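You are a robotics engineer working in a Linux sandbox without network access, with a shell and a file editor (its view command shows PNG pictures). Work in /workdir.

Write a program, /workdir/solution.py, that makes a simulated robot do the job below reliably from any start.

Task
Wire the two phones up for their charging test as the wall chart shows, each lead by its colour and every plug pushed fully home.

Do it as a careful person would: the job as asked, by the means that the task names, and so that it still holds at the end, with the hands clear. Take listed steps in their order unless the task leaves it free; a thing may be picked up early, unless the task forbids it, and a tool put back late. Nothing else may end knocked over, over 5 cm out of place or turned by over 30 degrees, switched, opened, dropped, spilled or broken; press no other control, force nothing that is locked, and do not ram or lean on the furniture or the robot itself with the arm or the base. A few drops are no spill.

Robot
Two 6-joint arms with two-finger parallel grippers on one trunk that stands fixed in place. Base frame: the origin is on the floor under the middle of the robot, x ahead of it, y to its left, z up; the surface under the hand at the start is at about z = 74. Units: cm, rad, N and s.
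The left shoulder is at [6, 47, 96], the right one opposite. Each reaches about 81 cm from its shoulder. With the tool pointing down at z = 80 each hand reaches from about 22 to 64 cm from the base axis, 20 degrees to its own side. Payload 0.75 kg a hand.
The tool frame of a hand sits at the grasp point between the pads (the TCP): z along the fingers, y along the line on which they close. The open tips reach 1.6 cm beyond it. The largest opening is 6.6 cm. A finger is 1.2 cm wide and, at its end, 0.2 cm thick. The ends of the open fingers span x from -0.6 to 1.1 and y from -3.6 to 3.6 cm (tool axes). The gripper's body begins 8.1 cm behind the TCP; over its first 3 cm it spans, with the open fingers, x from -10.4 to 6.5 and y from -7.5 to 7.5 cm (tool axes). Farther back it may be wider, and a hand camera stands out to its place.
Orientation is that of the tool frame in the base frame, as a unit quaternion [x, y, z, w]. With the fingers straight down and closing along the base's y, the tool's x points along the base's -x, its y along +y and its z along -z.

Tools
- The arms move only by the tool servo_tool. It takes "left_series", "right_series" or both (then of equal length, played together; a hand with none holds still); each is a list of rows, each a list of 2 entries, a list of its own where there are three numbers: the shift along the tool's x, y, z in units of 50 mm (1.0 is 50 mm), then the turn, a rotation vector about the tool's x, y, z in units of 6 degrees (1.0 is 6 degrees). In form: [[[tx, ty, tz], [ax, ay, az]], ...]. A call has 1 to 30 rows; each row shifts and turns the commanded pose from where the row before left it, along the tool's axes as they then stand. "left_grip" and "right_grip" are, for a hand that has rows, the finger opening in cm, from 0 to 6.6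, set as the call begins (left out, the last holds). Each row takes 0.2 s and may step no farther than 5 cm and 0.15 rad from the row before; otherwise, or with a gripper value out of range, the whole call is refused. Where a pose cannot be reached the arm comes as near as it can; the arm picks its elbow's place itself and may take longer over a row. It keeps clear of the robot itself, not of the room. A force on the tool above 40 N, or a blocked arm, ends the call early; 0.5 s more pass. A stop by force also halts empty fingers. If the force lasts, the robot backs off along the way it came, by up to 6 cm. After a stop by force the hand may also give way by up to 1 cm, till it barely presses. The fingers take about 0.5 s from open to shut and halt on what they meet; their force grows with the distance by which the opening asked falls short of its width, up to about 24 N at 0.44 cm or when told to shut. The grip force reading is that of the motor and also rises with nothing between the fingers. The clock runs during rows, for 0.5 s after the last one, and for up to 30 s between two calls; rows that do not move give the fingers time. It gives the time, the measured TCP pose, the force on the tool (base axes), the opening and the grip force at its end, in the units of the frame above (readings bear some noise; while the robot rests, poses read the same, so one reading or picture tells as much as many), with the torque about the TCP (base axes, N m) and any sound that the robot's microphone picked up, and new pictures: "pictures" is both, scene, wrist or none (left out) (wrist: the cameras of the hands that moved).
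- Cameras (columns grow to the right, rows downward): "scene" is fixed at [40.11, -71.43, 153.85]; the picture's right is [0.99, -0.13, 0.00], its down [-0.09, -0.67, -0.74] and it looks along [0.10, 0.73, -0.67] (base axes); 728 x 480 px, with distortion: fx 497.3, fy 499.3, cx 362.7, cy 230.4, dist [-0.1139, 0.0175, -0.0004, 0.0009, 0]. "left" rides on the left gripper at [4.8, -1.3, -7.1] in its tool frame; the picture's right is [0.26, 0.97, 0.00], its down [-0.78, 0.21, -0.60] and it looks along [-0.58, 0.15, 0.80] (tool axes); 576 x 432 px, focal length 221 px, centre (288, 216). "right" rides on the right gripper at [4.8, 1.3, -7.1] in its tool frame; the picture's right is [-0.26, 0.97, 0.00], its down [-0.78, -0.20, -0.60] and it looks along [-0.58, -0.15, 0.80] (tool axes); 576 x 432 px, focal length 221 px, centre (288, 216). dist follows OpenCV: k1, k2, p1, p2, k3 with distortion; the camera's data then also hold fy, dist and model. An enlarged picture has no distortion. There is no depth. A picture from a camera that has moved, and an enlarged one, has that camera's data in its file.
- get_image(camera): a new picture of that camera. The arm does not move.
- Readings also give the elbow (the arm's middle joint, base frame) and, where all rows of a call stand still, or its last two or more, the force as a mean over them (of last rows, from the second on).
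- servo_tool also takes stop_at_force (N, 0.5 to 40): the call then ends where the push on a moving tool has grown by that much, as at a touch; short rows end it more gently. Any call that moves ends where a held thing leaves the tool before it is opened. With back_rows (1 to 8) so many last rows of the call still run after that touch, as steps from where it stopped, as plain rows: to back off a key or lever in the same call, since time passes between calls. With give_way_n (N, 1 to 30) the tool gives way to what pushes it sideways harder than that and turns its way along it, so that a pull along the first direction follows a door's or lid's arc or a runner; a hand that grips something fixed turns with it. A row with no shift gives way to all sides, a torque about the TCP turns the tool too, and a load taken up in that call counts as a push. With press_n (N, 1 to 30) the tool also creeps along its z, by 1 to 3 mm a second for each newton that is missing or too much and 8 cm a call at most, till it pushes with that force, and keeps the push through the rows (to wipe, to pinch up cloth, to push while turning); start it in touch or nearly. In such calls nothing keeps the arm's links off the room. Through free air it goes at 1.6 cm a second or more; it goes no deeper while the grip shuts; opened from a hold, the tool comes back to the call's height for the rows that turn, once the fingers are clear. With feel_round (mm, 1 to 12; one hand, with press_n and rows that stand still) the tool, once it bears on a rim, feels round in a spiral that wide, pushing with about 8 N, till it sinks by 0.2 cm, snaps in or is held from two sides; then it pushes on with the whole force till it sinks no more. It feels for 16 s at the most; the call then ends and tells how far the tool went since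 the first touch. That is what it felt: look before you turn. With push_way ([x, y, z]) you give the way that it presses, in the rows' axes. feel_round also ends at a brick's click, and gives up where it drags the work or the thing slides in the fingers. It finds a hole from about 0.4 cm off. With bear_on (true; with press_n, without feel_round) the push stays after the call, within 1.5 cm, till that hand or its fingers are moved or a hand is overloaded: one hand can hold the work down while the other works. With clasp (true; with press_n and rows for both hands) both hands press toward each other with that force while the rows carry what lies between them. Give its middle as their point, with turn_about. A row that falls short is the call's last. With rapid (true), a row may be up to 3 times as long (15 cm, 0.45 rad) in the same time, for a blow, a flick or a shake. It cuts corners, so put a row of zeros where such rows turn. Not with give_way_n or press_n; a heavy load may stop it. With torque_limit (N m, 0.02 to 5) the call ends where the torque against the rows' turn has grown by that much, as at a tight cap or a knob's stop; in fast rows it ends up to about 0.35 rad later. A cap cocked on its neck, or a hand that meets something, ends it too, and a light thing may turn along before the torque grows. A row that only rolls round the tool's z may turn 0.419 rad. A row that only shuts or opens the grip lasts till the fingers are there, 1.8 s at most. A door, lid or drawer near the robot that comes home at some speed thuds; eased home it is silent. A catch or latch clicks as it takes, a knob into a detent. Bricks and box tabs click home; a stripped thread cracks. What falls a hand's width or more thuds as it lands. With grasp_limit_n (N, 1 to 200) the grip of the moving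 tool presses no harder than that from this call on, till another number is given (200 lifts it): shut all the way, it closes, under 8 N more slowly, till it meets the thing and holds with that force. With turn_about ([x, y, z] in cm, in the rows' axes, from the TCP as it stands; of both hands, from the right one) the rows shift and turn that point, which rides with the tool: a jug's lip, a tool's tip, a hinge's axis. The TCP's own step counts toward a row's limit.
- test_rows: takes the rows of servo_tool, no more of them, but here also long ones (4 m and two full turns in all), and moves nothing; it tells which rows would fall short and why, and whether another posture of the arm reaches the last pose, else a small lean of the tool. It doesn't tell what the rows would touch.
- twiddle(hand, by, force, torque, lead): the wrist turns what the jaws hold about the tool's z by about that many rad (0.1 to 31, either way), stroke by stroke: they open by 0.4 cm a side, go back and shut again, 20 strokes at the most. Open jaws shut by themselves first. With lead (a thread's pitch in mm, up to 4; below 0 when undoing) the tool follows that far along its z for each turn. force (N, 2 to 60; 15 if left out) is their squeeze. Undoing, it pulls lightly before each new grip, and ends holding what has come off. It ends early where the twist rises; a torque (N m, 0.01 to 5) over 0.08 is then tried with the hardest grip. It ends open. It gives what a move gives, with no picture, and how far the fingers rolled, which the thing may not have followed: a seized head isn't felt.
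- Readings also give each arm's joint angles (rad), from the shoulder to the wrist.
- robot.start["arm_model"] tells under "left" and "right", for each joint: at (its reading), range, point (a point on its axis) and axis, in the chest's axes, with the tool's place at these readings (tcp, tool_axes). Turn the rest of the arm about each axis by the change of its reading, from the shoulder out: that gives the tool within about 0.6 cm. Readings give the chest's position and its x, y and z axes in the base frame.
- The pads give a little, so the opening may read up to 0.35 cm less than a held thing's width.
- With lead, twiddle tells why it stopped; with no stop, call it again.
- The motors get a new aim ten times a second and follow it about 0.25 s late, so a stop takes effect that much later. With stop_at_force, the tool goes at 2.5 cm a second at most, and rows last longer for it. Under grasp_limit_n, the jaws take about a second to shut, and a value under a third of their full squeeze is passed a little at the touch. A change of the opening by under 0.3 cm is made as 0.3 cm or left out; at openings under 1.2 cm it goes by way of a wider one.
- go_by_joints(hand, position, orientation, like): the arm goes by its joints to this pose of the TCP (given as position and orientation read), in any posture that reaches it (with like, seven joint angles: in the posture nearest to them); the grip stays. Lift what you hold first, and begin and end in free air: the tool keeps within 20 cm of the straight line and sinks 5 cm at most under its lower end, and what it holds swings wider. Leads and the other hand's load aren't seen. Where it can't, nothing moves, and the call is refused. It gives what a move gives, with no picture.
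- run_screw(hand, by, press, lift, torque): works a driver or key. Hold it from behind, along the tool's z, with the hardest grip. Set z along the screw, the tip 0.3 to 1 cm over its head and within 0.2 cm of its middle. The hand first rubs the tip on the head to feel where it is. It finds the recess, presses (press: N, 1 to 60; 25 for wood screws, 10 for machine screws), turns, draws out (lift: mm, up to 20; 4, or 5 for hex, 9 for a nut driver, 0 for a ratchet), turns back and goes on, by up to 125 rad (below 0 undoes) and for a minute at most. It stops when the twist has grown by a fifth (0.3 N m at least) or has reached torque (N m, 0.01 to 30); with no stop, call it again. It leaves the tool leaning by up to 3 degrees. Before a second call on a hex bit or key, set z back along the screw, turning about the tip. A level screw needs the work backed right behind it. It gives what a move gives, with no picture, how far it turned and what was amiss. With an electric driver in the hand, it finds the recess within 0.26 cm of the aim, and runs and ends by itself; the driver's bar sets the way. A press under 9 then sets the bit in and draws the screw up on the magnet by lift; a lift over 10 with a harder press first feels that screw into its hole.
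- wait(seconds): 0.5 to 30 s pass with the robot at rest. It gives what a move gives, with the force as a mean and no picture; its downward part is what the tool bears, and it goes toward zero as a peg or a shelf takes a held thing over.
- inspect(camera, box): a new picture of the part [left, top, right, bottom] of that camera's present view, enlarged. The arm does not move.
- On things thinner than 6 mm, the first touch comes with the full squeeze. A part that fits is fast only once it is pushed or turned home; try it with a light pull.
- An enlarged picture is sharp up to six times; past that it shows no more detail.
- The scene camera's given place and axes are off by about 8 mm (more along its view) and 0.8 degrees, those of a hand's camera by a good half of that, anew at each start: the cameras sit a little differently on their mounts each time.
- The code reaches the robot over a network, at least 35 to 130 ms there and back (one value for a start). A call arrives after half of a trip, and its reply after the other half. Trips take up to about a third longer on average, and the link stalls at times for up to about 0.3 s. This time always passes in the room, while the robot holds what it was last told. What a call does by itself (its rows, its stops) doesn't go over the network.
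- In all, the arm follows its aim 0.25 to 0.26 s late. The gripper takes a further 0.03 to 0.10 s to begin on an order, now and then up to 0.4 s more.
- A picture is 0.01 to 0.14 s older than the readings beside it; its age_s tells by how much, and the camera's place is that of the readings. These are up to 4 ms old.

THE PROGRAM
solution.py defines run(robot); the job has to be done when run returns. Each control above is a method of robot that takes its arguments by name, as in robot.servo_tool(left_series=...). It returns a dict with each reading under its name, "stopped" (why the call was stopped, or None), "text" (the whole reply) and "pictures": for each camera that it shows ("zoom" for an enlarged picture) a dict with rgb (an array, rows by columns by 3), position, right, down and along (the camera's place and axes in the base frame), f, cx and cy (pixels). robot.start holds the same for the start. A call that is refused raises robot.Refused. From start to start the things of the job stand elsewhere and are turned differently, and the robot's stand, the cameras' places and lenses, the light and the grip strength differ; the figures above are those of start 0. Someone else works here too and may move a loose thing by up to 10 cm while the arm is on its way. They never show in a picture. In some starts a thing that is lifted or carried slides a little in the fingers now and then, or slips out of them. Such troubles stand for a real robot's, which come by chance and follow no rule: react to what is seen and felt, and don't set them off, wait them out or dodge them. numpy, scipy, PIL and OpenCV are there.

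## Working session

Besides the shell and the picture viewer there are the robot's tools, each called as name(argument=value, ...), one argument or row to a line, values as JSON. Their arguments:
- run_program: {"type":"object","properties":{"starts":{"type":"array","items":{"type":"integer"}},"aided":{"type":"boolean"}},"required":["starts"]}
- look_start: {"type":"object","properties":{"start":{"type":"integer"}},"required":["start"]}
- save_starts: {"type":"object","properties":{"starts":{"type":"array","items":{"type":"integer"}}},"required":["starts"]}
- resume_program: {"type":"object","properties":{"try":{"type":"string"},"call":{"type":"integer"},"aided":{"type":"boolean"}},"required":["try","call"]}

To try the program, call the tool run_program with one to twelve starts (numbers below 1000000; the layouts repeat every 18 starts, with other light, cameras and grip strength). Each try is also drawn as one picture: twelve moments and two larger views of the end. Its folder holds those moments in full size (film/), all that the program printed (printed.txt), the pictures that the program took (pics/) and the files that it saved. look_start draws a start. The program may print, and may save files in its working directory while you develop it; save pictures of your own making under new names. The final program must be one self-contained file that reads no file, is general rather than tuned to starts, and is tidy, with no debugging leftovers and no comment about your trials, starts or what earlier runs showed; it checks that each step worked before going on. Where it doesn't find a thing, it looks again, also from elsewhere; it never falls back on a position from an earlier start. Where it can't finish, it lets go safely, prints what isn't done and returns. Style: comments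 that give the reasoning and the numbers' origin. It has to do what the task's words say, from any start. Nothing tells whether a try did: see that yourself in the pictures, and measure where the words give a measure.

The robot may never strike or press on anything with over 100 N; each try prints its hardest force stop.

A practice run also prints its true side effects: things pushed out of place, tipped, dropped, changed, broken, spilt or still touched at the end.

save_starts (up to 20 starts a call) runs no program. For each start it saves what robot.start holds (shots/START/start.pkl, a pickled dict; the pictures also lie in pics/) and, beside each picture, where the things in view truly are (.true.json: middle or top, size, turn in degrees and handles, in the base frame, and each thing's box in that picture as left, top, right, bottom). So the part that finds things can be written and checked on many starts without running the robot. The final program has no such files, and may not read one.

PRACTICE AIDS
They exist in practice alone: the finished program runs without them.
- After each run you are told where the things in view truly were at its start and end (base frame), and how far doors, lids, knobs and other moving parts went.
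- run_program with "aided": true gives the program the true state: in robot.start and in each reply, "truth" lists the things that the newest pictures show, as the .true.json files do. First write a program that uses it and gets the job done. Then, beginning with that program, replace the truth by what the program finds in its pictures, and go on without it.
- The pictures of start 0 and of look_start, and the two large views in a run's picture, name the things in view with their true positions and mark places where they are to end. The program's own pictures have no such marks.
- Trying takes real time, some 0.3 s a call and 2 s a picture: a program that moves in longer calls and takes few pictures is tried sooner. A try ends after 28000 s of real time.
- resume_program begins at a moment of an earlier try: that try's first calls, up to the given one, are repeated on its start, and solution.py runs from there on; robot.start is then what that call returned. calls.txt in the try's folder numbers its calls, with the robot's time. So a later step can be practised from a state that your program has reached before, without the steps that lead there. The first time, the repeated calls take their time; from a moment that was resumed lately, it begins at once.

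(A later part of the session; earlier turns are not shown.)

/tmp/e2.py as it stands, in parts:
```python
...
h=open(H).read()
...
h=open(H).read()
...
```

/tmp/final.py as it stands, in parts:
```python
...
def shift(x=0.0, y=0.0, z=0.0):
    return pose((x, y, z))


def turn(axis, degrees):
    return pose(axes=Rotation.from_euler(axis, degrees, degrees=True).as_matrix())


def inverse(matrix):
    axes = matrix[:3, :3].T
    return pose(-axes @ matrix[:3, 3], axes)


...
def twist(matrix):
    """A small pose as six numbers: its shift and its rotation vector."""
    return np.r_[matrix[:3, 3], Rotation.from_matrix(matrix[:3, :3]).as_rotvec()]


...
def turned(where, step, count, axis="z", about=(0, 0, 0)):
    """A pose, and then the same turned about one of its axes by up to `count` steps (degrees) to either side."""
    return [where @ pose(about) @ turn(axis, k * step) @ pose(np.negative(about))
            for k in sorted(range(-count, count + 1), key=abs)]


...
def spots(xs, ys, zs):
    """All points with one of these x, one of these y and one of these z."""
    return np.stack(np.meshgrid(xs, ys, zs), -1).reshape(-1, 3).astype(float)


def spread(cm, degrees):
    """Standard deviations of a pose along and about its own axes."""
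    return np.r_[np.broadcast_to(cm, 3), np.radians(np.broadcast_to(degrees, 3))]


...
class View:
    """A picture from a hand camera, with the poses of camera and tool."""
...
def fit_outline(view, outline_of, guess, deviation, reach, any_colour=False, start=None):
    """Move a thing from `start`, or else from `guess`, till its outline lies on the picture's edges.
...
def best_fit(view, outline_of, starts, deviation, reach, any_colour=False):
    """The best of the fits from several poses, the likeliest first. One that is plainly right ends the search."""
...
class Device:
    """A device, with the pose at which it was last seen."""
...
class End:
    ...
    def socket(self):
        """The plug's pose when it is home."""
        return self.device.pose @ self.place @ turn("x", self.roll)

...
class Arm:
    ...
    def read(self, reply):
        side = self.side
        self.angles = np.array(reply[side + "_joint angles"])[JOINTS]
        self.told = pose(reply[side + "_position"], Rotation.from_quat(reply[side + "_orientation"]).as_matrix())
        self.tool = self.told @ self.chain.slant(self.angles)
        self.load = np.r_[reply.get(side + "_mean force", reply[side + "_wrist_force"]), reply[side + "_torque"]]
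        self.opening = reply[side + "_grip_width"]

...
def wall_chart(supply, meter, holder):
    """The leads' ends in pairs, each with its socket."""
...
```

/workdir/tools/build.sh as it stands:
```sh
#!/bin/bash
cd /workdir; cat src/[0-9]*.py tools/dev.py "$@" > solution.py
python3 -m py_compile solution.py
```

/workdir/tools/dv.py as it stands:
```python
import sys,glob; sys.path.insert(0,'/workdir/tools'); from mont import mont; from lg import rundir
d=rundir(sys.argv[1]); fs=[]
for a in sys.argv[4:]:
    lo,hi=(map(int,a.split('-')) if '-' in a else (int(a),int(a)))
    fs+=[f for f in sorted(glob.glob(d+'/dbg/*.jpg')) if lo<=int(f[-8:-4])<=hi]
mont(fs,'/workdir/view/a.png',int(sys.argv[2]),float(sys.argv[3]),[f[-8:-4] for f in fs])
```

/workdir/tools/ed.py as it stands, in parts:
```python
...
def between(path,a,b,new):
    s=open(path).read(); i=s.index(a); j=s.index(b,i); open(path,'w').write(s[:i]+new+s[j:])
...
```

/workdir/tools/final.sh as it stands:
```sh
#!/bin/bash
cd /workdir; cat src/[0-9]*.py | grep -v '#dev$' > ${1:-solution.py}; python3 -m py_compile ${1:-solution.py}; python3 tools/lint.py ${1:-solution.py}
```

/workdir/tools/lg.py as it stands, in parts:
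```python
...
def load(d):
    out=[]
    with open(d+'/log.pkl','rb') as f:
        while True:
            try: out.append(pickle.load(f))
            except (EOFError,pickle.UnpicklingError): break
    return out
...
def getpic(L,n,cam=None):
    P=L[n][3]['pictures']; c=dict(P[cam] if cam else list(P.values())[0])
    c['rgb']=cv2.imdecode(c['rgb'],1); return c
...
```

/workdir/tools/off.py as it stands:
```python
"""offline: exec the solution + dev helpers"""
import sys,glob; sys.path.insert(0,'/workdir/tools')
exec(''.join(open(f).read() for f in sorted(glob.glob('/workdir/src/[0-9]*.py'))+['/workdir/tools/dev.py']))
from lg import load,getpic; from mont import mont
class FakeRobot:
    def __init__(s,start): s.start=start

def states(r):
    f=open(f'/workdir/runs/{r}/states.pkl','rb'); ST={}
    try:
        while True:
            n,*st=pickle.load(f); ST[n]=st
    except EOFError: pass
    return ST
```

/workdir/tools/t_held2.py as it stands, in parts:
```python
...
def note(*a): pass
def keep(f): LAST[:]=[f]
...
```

```bash
cd /workdir && cat > /tmp/sd.py <<'EOF'
import re,glob,sys,numpy as np,collections
D=collections.defaultdict(list)
for f in sum([sorted(glob.glob(f'runs/{r}_start*/notes.txt')) for r in sys.argv[1:]],[]):
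    for l in open(f):
        m=re.match(r'(\d+) ([LR]) SEATED (\w+) (\w+).*into (\w+) [^\[]*(\[.*)',l)
        if m:
            v=np.array([float(x) for x in re.findall(r'-?\d+\.?\d*',m.group(6))])
            D[m.group(3,4,5)].append(v)
            if v[6]<0.75 or abs(v[0])>0.1: print(f[5:16],m.group(1,3,4,5),v[:8])
for k,v in D.items():
    v=np.array(v); ok=v[:,6]>0.3; v=v[ok]
    print(k,len(v),'depth %.2f+-%.2f [%.2f %.2f]'%(v[:,0].mean(),v[:,0].std(),v[:,0].min(),v[:,0].max()),'share',np.sort(v[:,6])[[0,1,2,len(v)//2]],'sag',v[:,4].std().round(1),'lean',v[:,5].std().round(1))
EOF
python3 /tmp/sd.py 032 033
```

```text
032_start10 ('518', 'blue', 'small', 'holder') [-2.1e-01  0.0e+00  4.0e-02  0.0e+00  3.1e+00 -2.4e+00  1.0e+00  6.3e+01]
032_start12 ('682', 'white', 'small', 'holder') [-1.3e-01 -2.0e-02  2.0e-02  2.0e-01  4.0e+00  2.0e-01  9.8e-01  5.0e+01]
032_start12 ('690', 'white', 'wide', 'meter') [-1.4e-01  4.0e-02  9.0e-02 -0.0e+00 -3.7e+00 -1.9e+00  9.9e-01  9.0e+01]
032_start15 ('594', 'blue', 'small', 'holder') [ -0.22   0.08   0.    -1.5   -2.8  -10.3    1.    62.  ]
032_start15 ('598', 'blue', 'small', 'holder') [ -0.19   0.08  -0.    -1.    -3.   -10.3    1.    71.  ]
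032_start16 ('455', 'black', 'banana', 'meter') [ 1.5e-01  6.0e-02  1.0e-02  3.1e+00 -5.2e+00  7.0e-01  8.7e-01  5.5e+01]
032_start2/ ('581', 'red', 'banana', 'supply') [ 1.1e-01 -1.0e-02 -1.0e-02  8.0e-01 -5.0e-01 -3.0e-01  8.7e-01  4.7e+01]
032_start2/ ('585', 'black', 'banana', 'supply') [ 1.8e-01 -1.0e-02  1.0e-02  2.5e+00  4.0e-01  2.5e+00  4.9e-01  3.1e+01]
032_start2/ ('589', 'black', 'banana', 'supply') [-1.8e-01 -1.0e-02  4.0e-02 -6.3e+00  2.8e+00  7.0e-01  5.8e-01  3.5e+01]
032_start6/ ('492', 'blue', 'small', 'holder') [-1.4e-01  6.0e-02  2.0e-02 -6.0e-01  3.0e-01 -9.1e+00  9.6e-01  5.4e+01]
032_start6/ ('496', 'blue', 'small', 'holder') [-1.2e-01  5.0e-02  2.0e-02 -1.2e+00  1.0e-01 -9.3e+00  9.3e-01  5.7e+01]
032_start6/ ('525', 'blue', 'wide', 'meter') [-1.1e-01  5.0e-02  6.0e-02  0.0e+00 -4.9e+00 -4.2e+00  1.0e+00  9.1e+01]
032_start6/ ('538', 'black', 'banana', 'meter') [ 1.6e-01 -1.0e-02  3.0e-02 -2.2e+00 -4.5e+00 -1.0e+00  8.3e-01  4.8e+01]
032_start6/ ('546', 'black', 'banana', 'supply') [ 7.0e-02  1.0e-02 -1.0e-02  2.0e-01 -8.0e-01  5.0e-01  7.1e-01  3.7e+01]
032_start6/ ('571', 'blue', 'wide', 'meter') [-1.1e-01  5.0e-02  7.0e-02 -1.0e-01 -5.0e+00 -4.1e+00  1.0e+00  9.1e+01]
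033_start1/ ('515', 'blue', 'small', 'holder') [-1.2e-01  1.0e-02  2.0e-02 -6.0e-01  1.8e+00 -2.7e+00  1.0e+00  6.6e+01]
033_start1/ ('544', 'black', 'banana', 'supply') [ 2.2e-01  6.0e-02  1.0e-02  2.8e+00 -4.4e+00  7.0e-01  9.2e-01  5.6e+01]
033_start10 ('582', 'blue', 'small', 'holder') [-1.8e-01 -1.0e-02  3.0e-02  2.0e-01  4.4e+00 -8.0e-01  1.0e+00  6.6e+01]
033_start10 ('598', 'white', 'wide', 'meter') [-1.3e-01  2.0e-02  1.2e-01 -1.0e+00 -2.7e+00  4.0e-01  1.0e+00  9.0e+01]
033_start14 ('580', 'red', 'banana', 'supply') [ 1.2e-01  3.0e-02 -2.0e-02  3.1e+00 -5.0e-01  9.0e-01  9.6e-01  5.2e+01]
033_start7/ ('616', 'blue', 'small', 'holder') [  0.14  -0.06   0.     0.6    2.4  -15.8    0.07   4.  ]
033_start7/ ('620', 'blue', 'small', 'holder') [ -0.09   0.04  -0.     0.3   -0.5  -16.8    0.05   3.  ]
033_start7/ ('713', 'white', 'wide', 'meter') [-1.1e-01  4.0e-02  7.0e-02  1.7e+00 -3.2e+00  5.0e-01  9.8e-01  8.8e+01]
033_start7/ ('722', 'black', 'banana', 'meter') [ 2.2e-01  5.0e-02  2.0e-02  1.3e+00 -4.5e+00  3.0e-01  8.4e-01  4.8e+01]
('blue', 'small', 'holder') 21 depth -0.07+-0.08 [-0.22 0.02] share [0.93 0.93 0.96 1.  ] sag 1.7 lean 3.3
('white', 'small', 'holder') 19 depth -0.04+-0.04 [-0.13 0.02] share [0.93 0.98 0.98 1.  ] sag 1.1 lean 0.3
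('blue', 'wide', 'meter') 19 depth 0.00+-0.05 [-0.11 0.05] share [0.77 0.93 0.99 1.  ] sag 0.8 lean 1.7
('white', 'wide', 'meter') 19 depth -0.07+-0.03 [-0.14 -0.02] share [0.98 0.98 0.98 1.  ] sag 0.7 lean 0.9
('red', 'banana', 'meter') 19 depth 0.01+-0.03 [-0.03 0.07] share [0.88 0.89 0.9  0.96] sag 0.4 lean 0.5
('black', 'banana', 'meter') 19 depth 0.03+-0.07 [-0.04 0.22] share [0.8  0.83 0.84 0.91] sag 1.6 lean 0.7
('red', 'banana', 'supply') 19 depth 0.06+-0.03 [0.00 0.12] share [0.84 0.86 0.87 0.93] sag 0.4 lean 0.3
('black', 'banana', 'supply') 20 depth 0.06+-0.07 [-0.18 0.22] share [0.49 0.58 0.71 0.9 ] sag 1.2 lean 0.5
```

```bash
cd /workdir && cat > tools/t_seated.py <<'EOF'
exec(open('/workdir/tools/off.py').read())
import re,os
def old(view,end):
    play, fits = 5 / end.shape.tip, []
    trust = spread((0.4, 0.06, 0.06), (3, play, play))
    for out, sag, lean in [(0, 0, 0), *spots((0.1, 0.5 * end.shape.tip), (0, -2 * play), (-2 * play, 0, 2 * play))]:
        guess = end.socket() @ turn("z", lean) @ turn("y", sag) @ shift(x=-out)
        fits.append(fit_outline(view, end.outline_at_socket, guess, trust, 0.25, any_colour=True))
        if fits[-1].share > 0.85: break
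    return max(fits, key=lambda fit: fit.share)
def new(view,end):
    fits=[]
    for out in (0, 0.2, 0.5 * end.shape.tip):
        play = 1 if end.shape.round and out < 0.5 else 5 / end.shape.tip
        guesses = (end.socket() @ turn("z", lean) @ turn("y", sag) @ shift(x=-out)
                   for sag in (0, -2 * play) for lean in (0, -2 * play, 2 * play))
        fits.append(best_fit(view, end.outline_at_socket, guesses, spread((0.4, 0.06, 0.06), (3, play, play)), 0.25, True))
    return max(fits, key=lambda fit: fit.share)
for r in sum([sorted(glob.glob(f'/workdir/runs/{r}_start*')) for r in sys.argv[2:]],[]):
    L=load(r); ST=states(os.path.basename(r))
    devs=[Device(n) for n in("supply","meter","holder")]; ends=wall_chart(*devs)
    for l in open(r+'/notes.txt'):
        if 'SEATED' in l and sys.argv[1] in l:
            n=int(l.split()[0]); k=int(l.split()[1]=='R')
            if n not in ST: continue
            hs,es,ds=ST[n]; h=ST[n-1][0][k]
            for d,o in zip(devs,ds): d.pose=o[0]
            for e,o in zip(ends,es): e.home,e.roll=o[:2]
            end=[e for e in ends if str(e) in l][0]
            view=View(getpic(L,n),h['tool'],h['mount'],h['opening'])
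            out=[]
            for f in(old,new):
                fit=f(view,end); t=twist(inverse(end.socket())@fit.pose); out.append('%5.2f sag %4.1f lean %4.1f sh %.2f'%(t[0],*np.degrees(t[4:]),fit.share))
            print(r[-11:],n,end.device.name[:3],*out,sep=' | ')
    del L
EOF
python3 tools/t_seated.py black 032 033
```

```text
032_start10 | 539 | met |  0.06 sag  0.2 lean -0.2 sh 0.97 |  0.07 sag  0.1 lean -0.2 sh 0.97
032_start10 | 547 | sup |  0.14 sag -0.7 lean  0.8 sh 0.93 |  0.12 sag -0.2 lean  0.8 sh 0.91
032_start11 | 473 | met |  0.10 sag -0.5 lean  1.1 sh 0.90 |  0.07 sag -0.0 lean  1.5 sh 0.93
032_start11 | 481 | sup |  0.16 sag -1.0 lean -0.1 sh 0.84 |  0.12 sag -0.0 lean  0.1 sh 0.84
032_start12 | 665 | met |  0.00 sag  0.6 lean  0.3 sh 0.92 |  0.02 sag  0.1 lean  0.2 sh 0.93
032_start12 | 673 | sup |  0.09 sag -0.4 lean  0.9 sh 0.98 |  0.07 sag -0.1 lean  0.9 sh 0.98
032_start15 | 641 | met |  0.10 sag -0.5 lean  0.5 sh 0.98 |  0.08 sag -0.1 lean  0.5 sh 0.98
032_start15 | 649 | sup |  0.17 sag  1.3 lean  0.3 sh 0.96 |  0.22 sag  0.2 lean  0.1 sh 0.98
032_start15 | 653 | met |  0.08 sag  0.5 lean -0.2 sh 0.92 |  0.10 sag  0.1 lean -0.3 sh 0.92
032_start15 | 661 | sup |  0.13 sag  0.9 lean  0.3 sh 0.96 |  0.16 sag  0.1 lean  0.1 sh 0.98
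032_start16 | 455 | met |  0.23 sag -5.0 lean  0.7 sh 0.87 |  0.06 sag  0.1 lean  1.8 sh 0.85
032_start16 | 463 | sup |  0.15 sag -0.1 lean  0.6 sh 0.74 |  0.15 sag  0.1 lean  1.4 sh 0.85
032_start17 | 482 | met |  0.12 sag -0.3 lean  0.8 sh 0.87 |  0.11 sag  0.1 lean  1.1 sh 0.92
032_start17 | 490 | sup |  0.15 sag -0.6 lean  1.2 sh 0.97 |  0.13 sag -0.1 lean  1.0 sh 0.98
/032_start2 | 577 | met |  0.06 sag -0.9 lean -1.1 sh 0.91 |  0.01 sag  0.0 lean -0.8 sh 0.93
/032_start2 | 585 | sup |  0.14 sag -1.3 lean -1.8 sh 0.47 |  0.05 sag -0.1 lean -1.5 sh 0.41
/032_start2 | 589 | sup |  0.14 sag -6.5 lean -1.9 sh 0.53 | -0.10 sag  0.1 lean  0.1 sh 0.52
/032_start6 | 538 | met |  0.12 sag -0.8 lean  1.4 sh 0.79 |  0.07 sag -0.2 lean -0.4 sh 0.85
/032_start6 | 546 | sup |  0.11 sag  0.6 lean  1.3 sh 0.77 |  0.14 sag  0.1 lean  1.3 sh 0.77
/032_start6 | 550 | met |  0.07 sag -0.4 lean  1.0 sh 0.95 |  0.06 sag -0.1 lean  0.7 sh 0.96
/032_start6 | 558 | sup |  0.16 sag -0.1 lean  0.8 sh 0.78 |  0.16 sag -0.1 lean  0.7 sh 0.78
/033_start0 | 547 | met |  0.18 sag -0.1 lean  0.8 sh 0.98 |  0.18 sag -0.1 lean  0.7 sh 0.98
/033_start0 | 555 | sup |  0.08 sag -0.1 lean  1.0 sh 0.95 |  0.07 sag  0.1 lean  1.3 sh 0.95
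/033_start1 | 536 | met |  0.01 sag  0.2 lean  0.5 sh 0.93 |  0.01 sag  0.0 lean  0.4 sh 0.90
/033_start1 | 544 | sup |  0.05 sag -0.7 lean  0.8 sh 0.91 |  0.05 sag -0.2 lean  0.7 sh 0.92
033_start10 | 569 | met |  0.08 sag  0.4 lean  0.4 sh 0.98 |  0.10 sag  0.0 lean  0.3 sh 0.97
033_start10 | 577 | sup |  0.15 sag -0.0 lean  1.1 sh 0.98 |  0.16 sag -0.1 lean  0.9 sh 0.98
033_start14 | 576 | met |  0.08 sag -0.7 lean  1.0 sh 0.95 |  0.06 sag -0.2 lean  0.9 sh 0.95
033_start14 | 584 | sup |  0.11 sag -0.5 lean  0.8 sh 0.91 |  0.09 sag -0.1 lean  0.8 sh 1.00
033_start15 | 585 | met |  0.02 sag -0.6 lean -0.5 sh 0.88 |  0.07 sag -2.2 lean -1.0 sh 0.93
033_start15 | 593 | sup |  0.08 sag  0.3 lean  0.2 sh 0.98 |  0.09 sag  0.0 lean  0.1 sh 0.98
/033_start2 | 593 | met |  0.21 sag -5.6 lean -1.4 sh 0.80 | -0.02 sag -0.1 lean -0.2 sh 0.78
/033_start2 | 601 | sup |  0.13 sag -0.3 lean  1.1 sh 0.90 |  0.11 sag -0.0 lean  1.3 sh 0.90
/033_start5 | 495 | met |  0.26 sag -4.2 lean  0.7 sh 0.85 |  0.17 sag -1.7 lean  1.1 sh 0.97
/033_start5 | 503 | sup |  0.06 sag  0.4 lean  0.2 sh 0.88 |  0.10 sag  0.0 lean  1.2 sh 0.95
/033_start7 | 641 | met |  0.07 sag  0.2 lean  2.2 sh 0.78 |  0.07 sag  0.1 lean -0.2 sh 0.88
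/033_start7 | 649 | sup |  0.11 sag -0.6 lean  0.4 sh 0.79 |  0.09 sag -0.2 lean  0.4 sh 0.79
/033_start7 | 722 | met |  0.32 sag -4.2 lean  0.4 sh 0.86 |  0.09 sag -0.1 lean -0.8 sh 0.87
/033_start7 | 730 | sup |  0.16 sag  0.1 lean  1.1 sh 0.83 |  0.16 sag  0.0 lean  1.2 sh 0.84
```

```bash
cd /workdir && python3 tools/dv.py 32.2 3 0.75 577 585 589; cp view/a.png view/b.png; python3 tools/dv.py 33.7 3 0.75 641 649 722; python3 -c "
from PIL import Image
a,b=Image.open('/workdir/view/b.png'),Image.open('/workdir/view/a.png')
c=Image.new('RGB',(a.width,a.height+b.height)); c.paste(a,(0,0)); c.paste(b,(0,a.height)); c.save('/workdir/view/a.png')"
```

```text
(no output)
```

View /workdir/view/a.png

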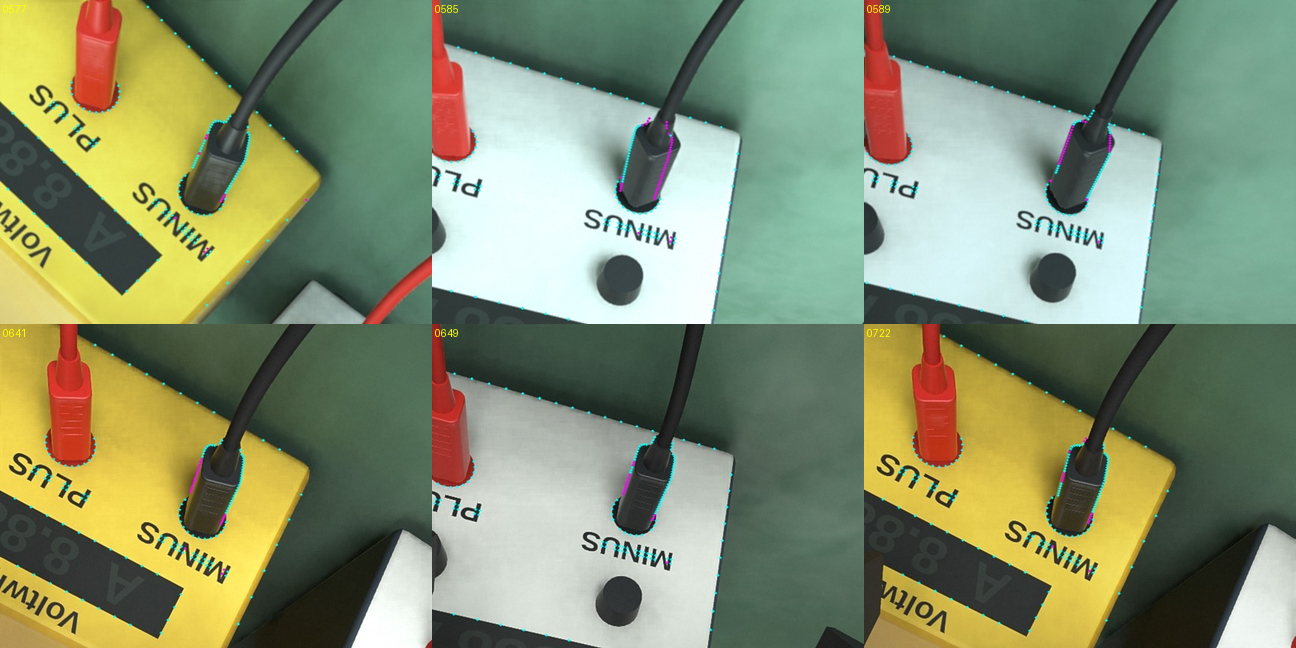

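```bash
cd /workdir && python3 - <<'EOF'
s=open('tools/t_seated.py').read()
a=s.index('def new'); b=s.index('for r in sum')
s=s[:a]+'''def new(view,end):
    if end.shape.round:
        play, turns = (10, 1.5, 1.5), turned(np.eye(4), 22, 2, "x")
    else:
        play, turns = (3, 6, 6), [turn("z", lean) @ turn("y", sag) for sag in (0, -12) for lean in (0, -12, 12)]
    guesses = (end.socket() @ tilt @ shift(x=-out) for out in (0, 0.2, end.shape.tip / 2) for tilt in turns)
    return best_fit(view, end.outline_at_socket, guesses, spread((0.4, 0.06, 0.06), play), 0.25, any_colour=True)
'''+s[b:]
s=s.replace("'%5.2f sag %4.1f lean %4.1f sh %.2f'%(t[0],*np.degrees(t[4:]),fit.share)","'%5.2f roll %3.0f sag %4.1f lean %4.1f sh %.2f'%(t[0],*np.degrees(t[3:]),fit.share)")
s=s.replace("print(r[-11:]","if abs(float(out[0][:5])-float(out[1][:5]))>0.05 or fit.share<0.8 or abs(t[3])>0.09: print(r[-11:],end.colour")
open('tools/t_seated.py','w').write(s)
EOF
python3 tools/t_seated.py SEATED 032 033
```

```text
032_start12 | white | 682 | hol | -0.16 roll   0 sag  6.6 lean -0.1 sh 0.96 | -0.10 roll   1 sag  5.1 lean  0.1 sh 0.96
032_start15 | red | 645 | sup |  0.13 roll  -3 sag  1.8 lean -0.1 sh 1.00 |  0.21 roll  -4 sag  0.4 lean -0.3 sh 0.98
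032_start15 | black | 649 | sup |  0.17 roll  -2 sag  1.3 lean  0.3 sh 0.96 |  0.23 roll  -3 sag  0.2 lean  0.1 sh 0.98
032_start15 | red | 657 | sup |  0.15 roll  -3 sag  1.7 lean -0.2 sh 0.98 |  0.24 roll  -4 sag  0.4 lean -0.4 sh 0.98
032_start16 | black | 455 | met |  0.23 roll   3 sag -5.0 lean  0.7 sh 0.87 |  0.05 roll   0 sag  0.1 lean  0.4 sh 0.90
032_start16 | black | 463 | sup |  0.15 roll   2 sag -0.1 lean  0.6 sh 0.74 |  0.15 roll   3 sag -0.0 lean  0.7 sh 0.74
/032_start2 | black | 585 | sup |  0.14 roll   2 sag -1.3 lean -1.8 sh 0.47 |  0.05 roll -40 sag -0.4 lean -0.5 sh 0.94
/032_start2 | black | 589 | sup |  0.14 roll  -5 sag -6.5 lean -1.9 sh 0.53 |  0.05 roll -37 sag -0.2 lean -0.4 sh 0.95
/032_start6 | black | 546 | sup |  0.11 roll   0 sag  0.6 lean  1.3 sh 0.77 |  0.15 roll  -0 sag -0.2 lean  0.8 sh 0.75
/032_start6 | black | 558 | sup |  0.16 roll  -0 sag -0.1 lean  0.8 sh 0.78 |  0.16 roll  -1 sag -0.2 lean  0.7 sh 0.78
033_start15 | red | 589 | sup |  0.06 roll  -4 sag  1.4 lean  0.2 sh 0.98 |  0.13 roll  -5 sag  0.2 lean -0.1 sh 0.98
/033_start2 | white | 576 | hol | -0.24 roll   2 sag  3.2 lean  1.6 sh 0.59 | -0.23 roll   2 sag  3.1 lean  1.8 sh 0.59
/033_start2 | black | 593 | met |  0.21 roll   0 sag -5.6 lean -1.4 sh 0.80 | -0.03 roll   3 sag -0.2 lean -0.3 sh 0.78
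/033_start5 | black | 495 | met |  0.26 roll   2 sag -4.2 lean  0.7 sh 0.85 |  0.10 roll   3 sag -0.1 lean  1.0 sh 0.90
/033_start7 | blue | 616 | hol | -0.32 roll   0 sag -1.2 lean 11.9 sh 0.06 |  0.26 roll   0 sag  1.8 lean -10.8 sh 0.05
/033_start7 | blue | 620 | hol | -0.10 roll  -0 sag  0.2 lean -14.8 sh 0.04 |  0.00 roll   0 sag  0.0 lean -0.0 sh 0.00
/033_start7 | blue | 628 | met |  0.09 roll  -0 sag -1.6 lean -0.3 sh 0.75 |  0.12 roll  -0 sag -1.8 lean -0.2 sh 0.74
/033_start7 | red | 718 | met |  0.32 roll   2 sag -4.6 lean  0.4 sh 0.84 |  0.09 roll  -3 sag -0.2 lean -0.4 sh 0.89
/033_start7 | black | 722 | met |  0.32 roll   1 sag -4.2 lean  0.4 sh 0.86 |  0.13 roll   1 sag -0.1 lean  0.4 sh 0.81
```

```bash
cd /workdir && cat > /tmp/e.py <<'EOF'
exec(open('tools/ed.py').read())
between(H,'''        # Its tip keeps the plug at the socket; it may stand out''','''        keep(fit); note(self, "SEATED"''','''        # Its tip keeps the plug at the socket. It may stand out, and a pin lets it roll, a short tip sag or lean.
        if end.shape.round:
            play, tilts = (10, 1.5, 1.5), turned(np.eye(4), 22, 2, "x")
        else:
            play, tilts = (3, 6, 6), turned(np.eye(4), 12, 1) + turned(turn("y", -12), 12, 1)
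        guesses = (end.socket() @ tilt @ shift(x=-out) for out in (0, 0.2, end.shape.tip / 2) for tilt in tilts)
        fit = best_fit(view, end.outline_at_socket, guesses, spread((0.4, 0.06, 0.06), play), 0.25, any_colour=True)
''')
EOF
python3 /tmp/e.py; grep -n -A16 'def see_seated' src/50_hand.py; cat tools/ed.py; cat src/35_finding.py; cat src/00* 2>/dev/null | head -40; ls src
```

```text
188:    def see_seated(self, end, nearer):
189-        """Look at a plug that was put in. Gives its pose in the socket's frame, or None if it is gone."""
190-        self.rise()
191-        lookout = shift(x=nearer) @ self.lookout(end, inverse(end.grip(end.pitch)))
192-        self.go(shift(z=3) @ lookout, lookout, rest=2, grip=FULL_OPEN)
193-        end.device.renew(self.look_at(end.front(), 1.5), 2.0)
194-        view = self.look_at(carry(end.socket(), end.shape.box), 2.5)
195-        end.device.renew(view, 0.2)
196-        # Its tip keeps the plug at the socket. It may stand out, and a pin lets it roll, a short tip sag or lean.
197-        if end.shape.round:
198-            play, tilts = (10, 1.5, 1.5), turned(np.eye(4), 22, 2, "x")
199-        else:
200-            play, tilts = (3, 6, 6), turned(np.eye(4), 12, 1) + turned(turn("y", -12), 12, 1)
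201-        guesses = (end.socket() @ tilt @ shift(x=-out) for out in (0, 0.2, end.shape.tip / 2) for tilt in tilts)
202-        fit = best_fit(view, end.outline_at_socket, guesses, spread((0.4, 0.06, 0.06), play), 0.25, any_colour=True)
203-        keep(fit); note(self, "SEATED", end, six(inverse(end.socket()) @ fit.pose), fit.share, fit.count, end.device.fit)  #dev
204-        return inverse(end.socket()) @ fit.pose if fit.share > 0.55 else None
def sub(path,old,new,count=1):
    s=open(path).read(); assert s.count(old)>=1,(path,old[:60]); assert count!=1 or s.count(old)==1,(path,old[:60],s.count(old))
    open(path,'w').write(s.replace(old,new))
def between(path,a,b,new):
    s=open(path).read(); i=s.index(a); j=s.index(b,i); open(path,'w').write(s[:i]+new+s[j:])
B,G,V,S,F,A,H,O,J=['/workdir/src/'+n for n in('38_bench.py','10_geom.py','20_view.py','30_shapes.py','35_finding.py','40_arm.py','50_hand.py','55_overview.py','60_job.py')]

# ---------------------------------------------------------------------------
# Finding things roughly, by their colours.
# ---------------------------------------------------------------------------


def ramp(values, zero, one):
    return np.clip((values - zero) / (one - zero), 0, 1).astype(np.float32)


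def colour_maps(view):
    """How surely each pixel has each colour, from 0 to 1.

    Colours are taken relative to the green mat, which cancels the camera's
    cast and exposure. In logs of r / g and b / g, greys lie 0.25 and 0.15
    above the mat; white is 0.5 lighter than it and black 0.6 darker.
    """
    logs = np.log(cv2.GaussianBlur(view.rgb, (0, 0), 0.6) + 4.0)
    redness, blueness, light = logs[..., 0] - logs[..., 1], logs[..., 2] - logs[..., 1], logs[..., 1]
    mat = (redness < -0.03) & (blueness < 0.0) & (redness + blueness < -0.25) & (light > np.log(40))
    if mat.sum() > 200:
        redness, blueness, light = (plane - np.median(plane[mat]) for plane in (redness, blueness, light))
        # Sunlight falls on parts of the mat, so lightness is taken against the mat close by.
        light = light - cv2.blur(light * mat, (41, 41)) / (cv2.blur(mat.astype(np.float32), (41, 41)) + 0.2)
    red = ramp(redness, 0.55, 0.9) * ramp(blueness, -0.5, -0.2)
    blue = ramp(blueness - 0.5 * redness, 0.25, 0.6) * ramp(light, -1.3, -0.9)
    yellow = ramp(blueness, -0.3, -0.6) * ramp(redness, 0.15, 0.3)
    plain = (1 - red) * (1 - blue) * (1 - yellow)
    grey = plain * ramp(redness + blueness, 0.12, 0.26)
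    return {"red": red, "blue": blue, "yellow": yellow, "mat": plain - grey,
            "white": grey * ramp(light, -0.2, 0.05), "black": grey * ramp(light, -0.1, -0.35)}


def open_view(view):
    """1 where the picture is not taken up by the fingers, else 0."""
    columns, rows = np.meshgrid(*(np.arange(1.5, size, 4) for size in view.size))
    points = view.eye + 40.0 * unit(view.rays(np.c_[columns.ravel(), rows.ravel()]))
    free = ~view.behind_fingers(points, 0.1).reshape(rows.shape)
    return cv2.resize(free.astype(np.float32), tuple(int(size) for size in view.size))


# Places on and before each device, with the colour that shows there.
DEVICE_COLOURS = {
    "meter": [("yellow", spots(0, np.linspace(-9, 9, 8), (1.3, 2.5))),
              ("yellow", spots((0.5, 6, 12), (-9, 0, 9), 9.6)),
              ("black", spots(0, (-7, -4.3, -1.5, 1.5, 4.3, 7), 7.34)),
              ("mat", spots((-2.5, -1), np.linspace(-11, 11, 8), 0))],
    "supply": [("white", spots(0, (-5.2, 0, 5.2), (1.4, 2.6, 4.5, 7.3))),
               ("black", spots(0, (-4.2, -1.4, 1.4, 4.2), (9.8, 12.3))),
               ("red", spots(0, (-3.5, -2.5), (3.7, 4.3))),
               ("mat", spots((-2.5, -1), np.linspace(-7, 7, 6), 0))],
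    "holder": [("white", spots(0, (2.5, 3.5, 4.5, 6.5, 7.5, 8.5), (3.8, 4.4))),
               ("blue", spots(0, (-2.5, -3.5, -4.5, -6.5, -7.5, -8.5), (3.8, 4.4))),
               ("black", spots((2.5, 5), (-7.5, -5.5, -3.5, 3.5, 5.5, 7.5), 4.7)),
               ("mat", spots((-2.5, -1), np.linspace(-10, 10, 6), 0))],
}


def rough_device(view, name):
    """The device's likeliest place on the bench, trying all to a centimetre and 5 degrees."""
    colours, free = colour_maps(view), open_view(view)
    places = spots(np.arange(36, 72.0), np.arange(-52, 52.0), TABLE)[:, None]
    best, found = -1.0, None
    for degrees in range(-40, 41, 5):
        score = 0.0
        for colour, points in DEVICE_COLOURS[name]:
            pixels = view.pixels(places + carry(turn("z", degrees), points))
            # A hidden spot speaks neither for nor against.
            seen = sample(free, pixels) * view.inside(pixels, 0)
            score = score + np.mean(seen * sample(colours[colour], pixels) + 0.25 * (1 - seen), axis=1)
        if score.max() > best:
            best, found = score.max(), upright(*places[score.argmax(), 0], degrees)
    return found


def plug_stencil(degrees, cell):
    """Weights that answer to a plug seen from above: body and cord, and nothing round its nose."""
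    steps = np.arange(-24, 25) * cell
    x, y = np.meshgrid(steps, steps, indexing="ij")
    along, across, _ = np.moveaxis(carry(turn("z", -degrees), np.dstack([x, y, 0 * x])), -1, 0)
    across = np.abs(across)
    parts = ((0.75, (np.abs(along) < 1.15) & (across < 0.52)),
             (0.25, (along < -1.5) & (along > -3.2) & (across < 0.2)),
             (-0.35, (along > 2.0) & (along < 3.4) & (across < 0.9)),
             (-0.35, (np.abs(along) < 1.5) & (across > 1.4) & (across < 1.9)),
             (-0.3, (along < -2.2) & (along > -3.2) & (across > 0.7) & (across < 1.3)))
    return sum(weight * part / part.sum() for weight, part in parts).astype(np.float32)


class Plan:
    """A whole picture's colours, redrawn as a plan of the bench."""

    CELL = 0.15

    def __init__(self, view):
        self.view = view
        self.points = np.stack(np.meshgrid(np.arange(16, 68, self.CELL), np.arange(-58, 58, self.CELL),
                                           [TABLE + 0.5], indexing="ij"), -1)[:, :, 0]
        pixels = view.pixels(self.points)
        seen = sample(open_view(view), pixels) * view.inside(pixels, 0)
        self.colours = {name: (sample(plane, pixels) * seen).astype(np.float32)
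                        for name, plane in colour_maps(view).items()}

    def plugs(self, colour, solids):
        """Poses (of the body's middle) where a loose plug of that colour may lie, likeliest first.

        `solids` are (face planes, pose) of known things: what shows there is no loose plug.
        """
        headings = np.arange(-180, 180, 10)
        answers = np.array([cv2.filter2D(self.colours[colour], -1, plug_stencil(degrees, self.CELL))
                            for degrees in headings])
        score = answers.max(0) * ramp(cv2.blur(self.colours["mat"], (35, 35)), 0.15, 0.45)
        peaks = (score >= cv2.dilate(score, np.ones((13, 13)))) & (score > (0.5 if colour == "black" else 0.62))
        found = []
        for i, j in sorted(np.argwhere(peaks), key=lambda peak: -score[tuple(peak)]):
            if not any(self.view.behind(self.points[i, j][None], solid, where)[0] for solid, where in solids):
                found.append(upright(*self.points[i, j], headings[answers[:, i, j].argmax()]))
        return found

    def room(self, points):
        """For each point, how far (cm) the mat is seen to be bare all round it."""
        bare = (cv2.blur(self.colours["mat"], (3, 3)) > 0.6).astype(np.uint8)
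        cells = (points[None, :, 1::-1] - self.points[0, 0, 1::-1]) / self.CELL
        return sample(cv2.distanceTransform(bare, cv2.DIST_L2, 5), cells)[0] * self.CELL



def crowded(view, shape, where):
    """Does another cord lie where the fingers would come down beside this plug, or on it?"""
    asides = np.linspace(0.25, 0.95, 5) + shape.width / 2
    points = carry(where, spots(np.linspace(-0.4 - shape.length, -0.2, 16), np.r_[asides, -asides], 0))
    points = points[~view.behind(points, shape.solids["body"], where, 0.15) & ~view.behind_fingers(points)]
    bare = sample(colour_maps(view)["mat"], view.pixels(points)[None]) > 0.4 if len(points) else True
    return np.mean(bare) < 0.95 or overlaid(view, shape, where)


def overlaid(view, shape, where):
    """Does a cord lie across the plug? Its top is of one colour; light and shade vary that by 0.2 (logs) at most."""
    points = carry(where, spots(np.linspace(0.25 - shape.length, -0.3, 12), np.linspace(-0.3, 0.3, 7) * shape.width,
                                shape.height / 2))
    points = points[~view.behind_fingers(points, 0.05) & ~view.behind(points, shape.solids["sleeve"], where, 0.05)]
    if len(points) < 20:
        return False
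    logs = np.log(sample(cv2.GaussianBlur(view.rgb, (0, 0), 2), view.pixels(points)[None])[0] + 12)
    logs -= np.median(logs, axis=0)
    return np.percentile(np.abs(logs - 0.75 * logs.mean(1, keepdims=True)).max(1), 85) > 0.36
10_geom.py
20_view.py
30_shapes.py
35_finding.py
38_bench.py
40_arm.py
50_hand.py
55_overview.py
60_job.py
```

```bash
cd /workdir && bash tools/build.sh && bash tools/final.sh /tmp/final.py; df -h /workdir | tail -1
```

```text
undefined set()
unused [] []
attrs never read set()
self-attrs undefined set()
long []
/dev/vda        252G  8.8G   73G  11% /
```

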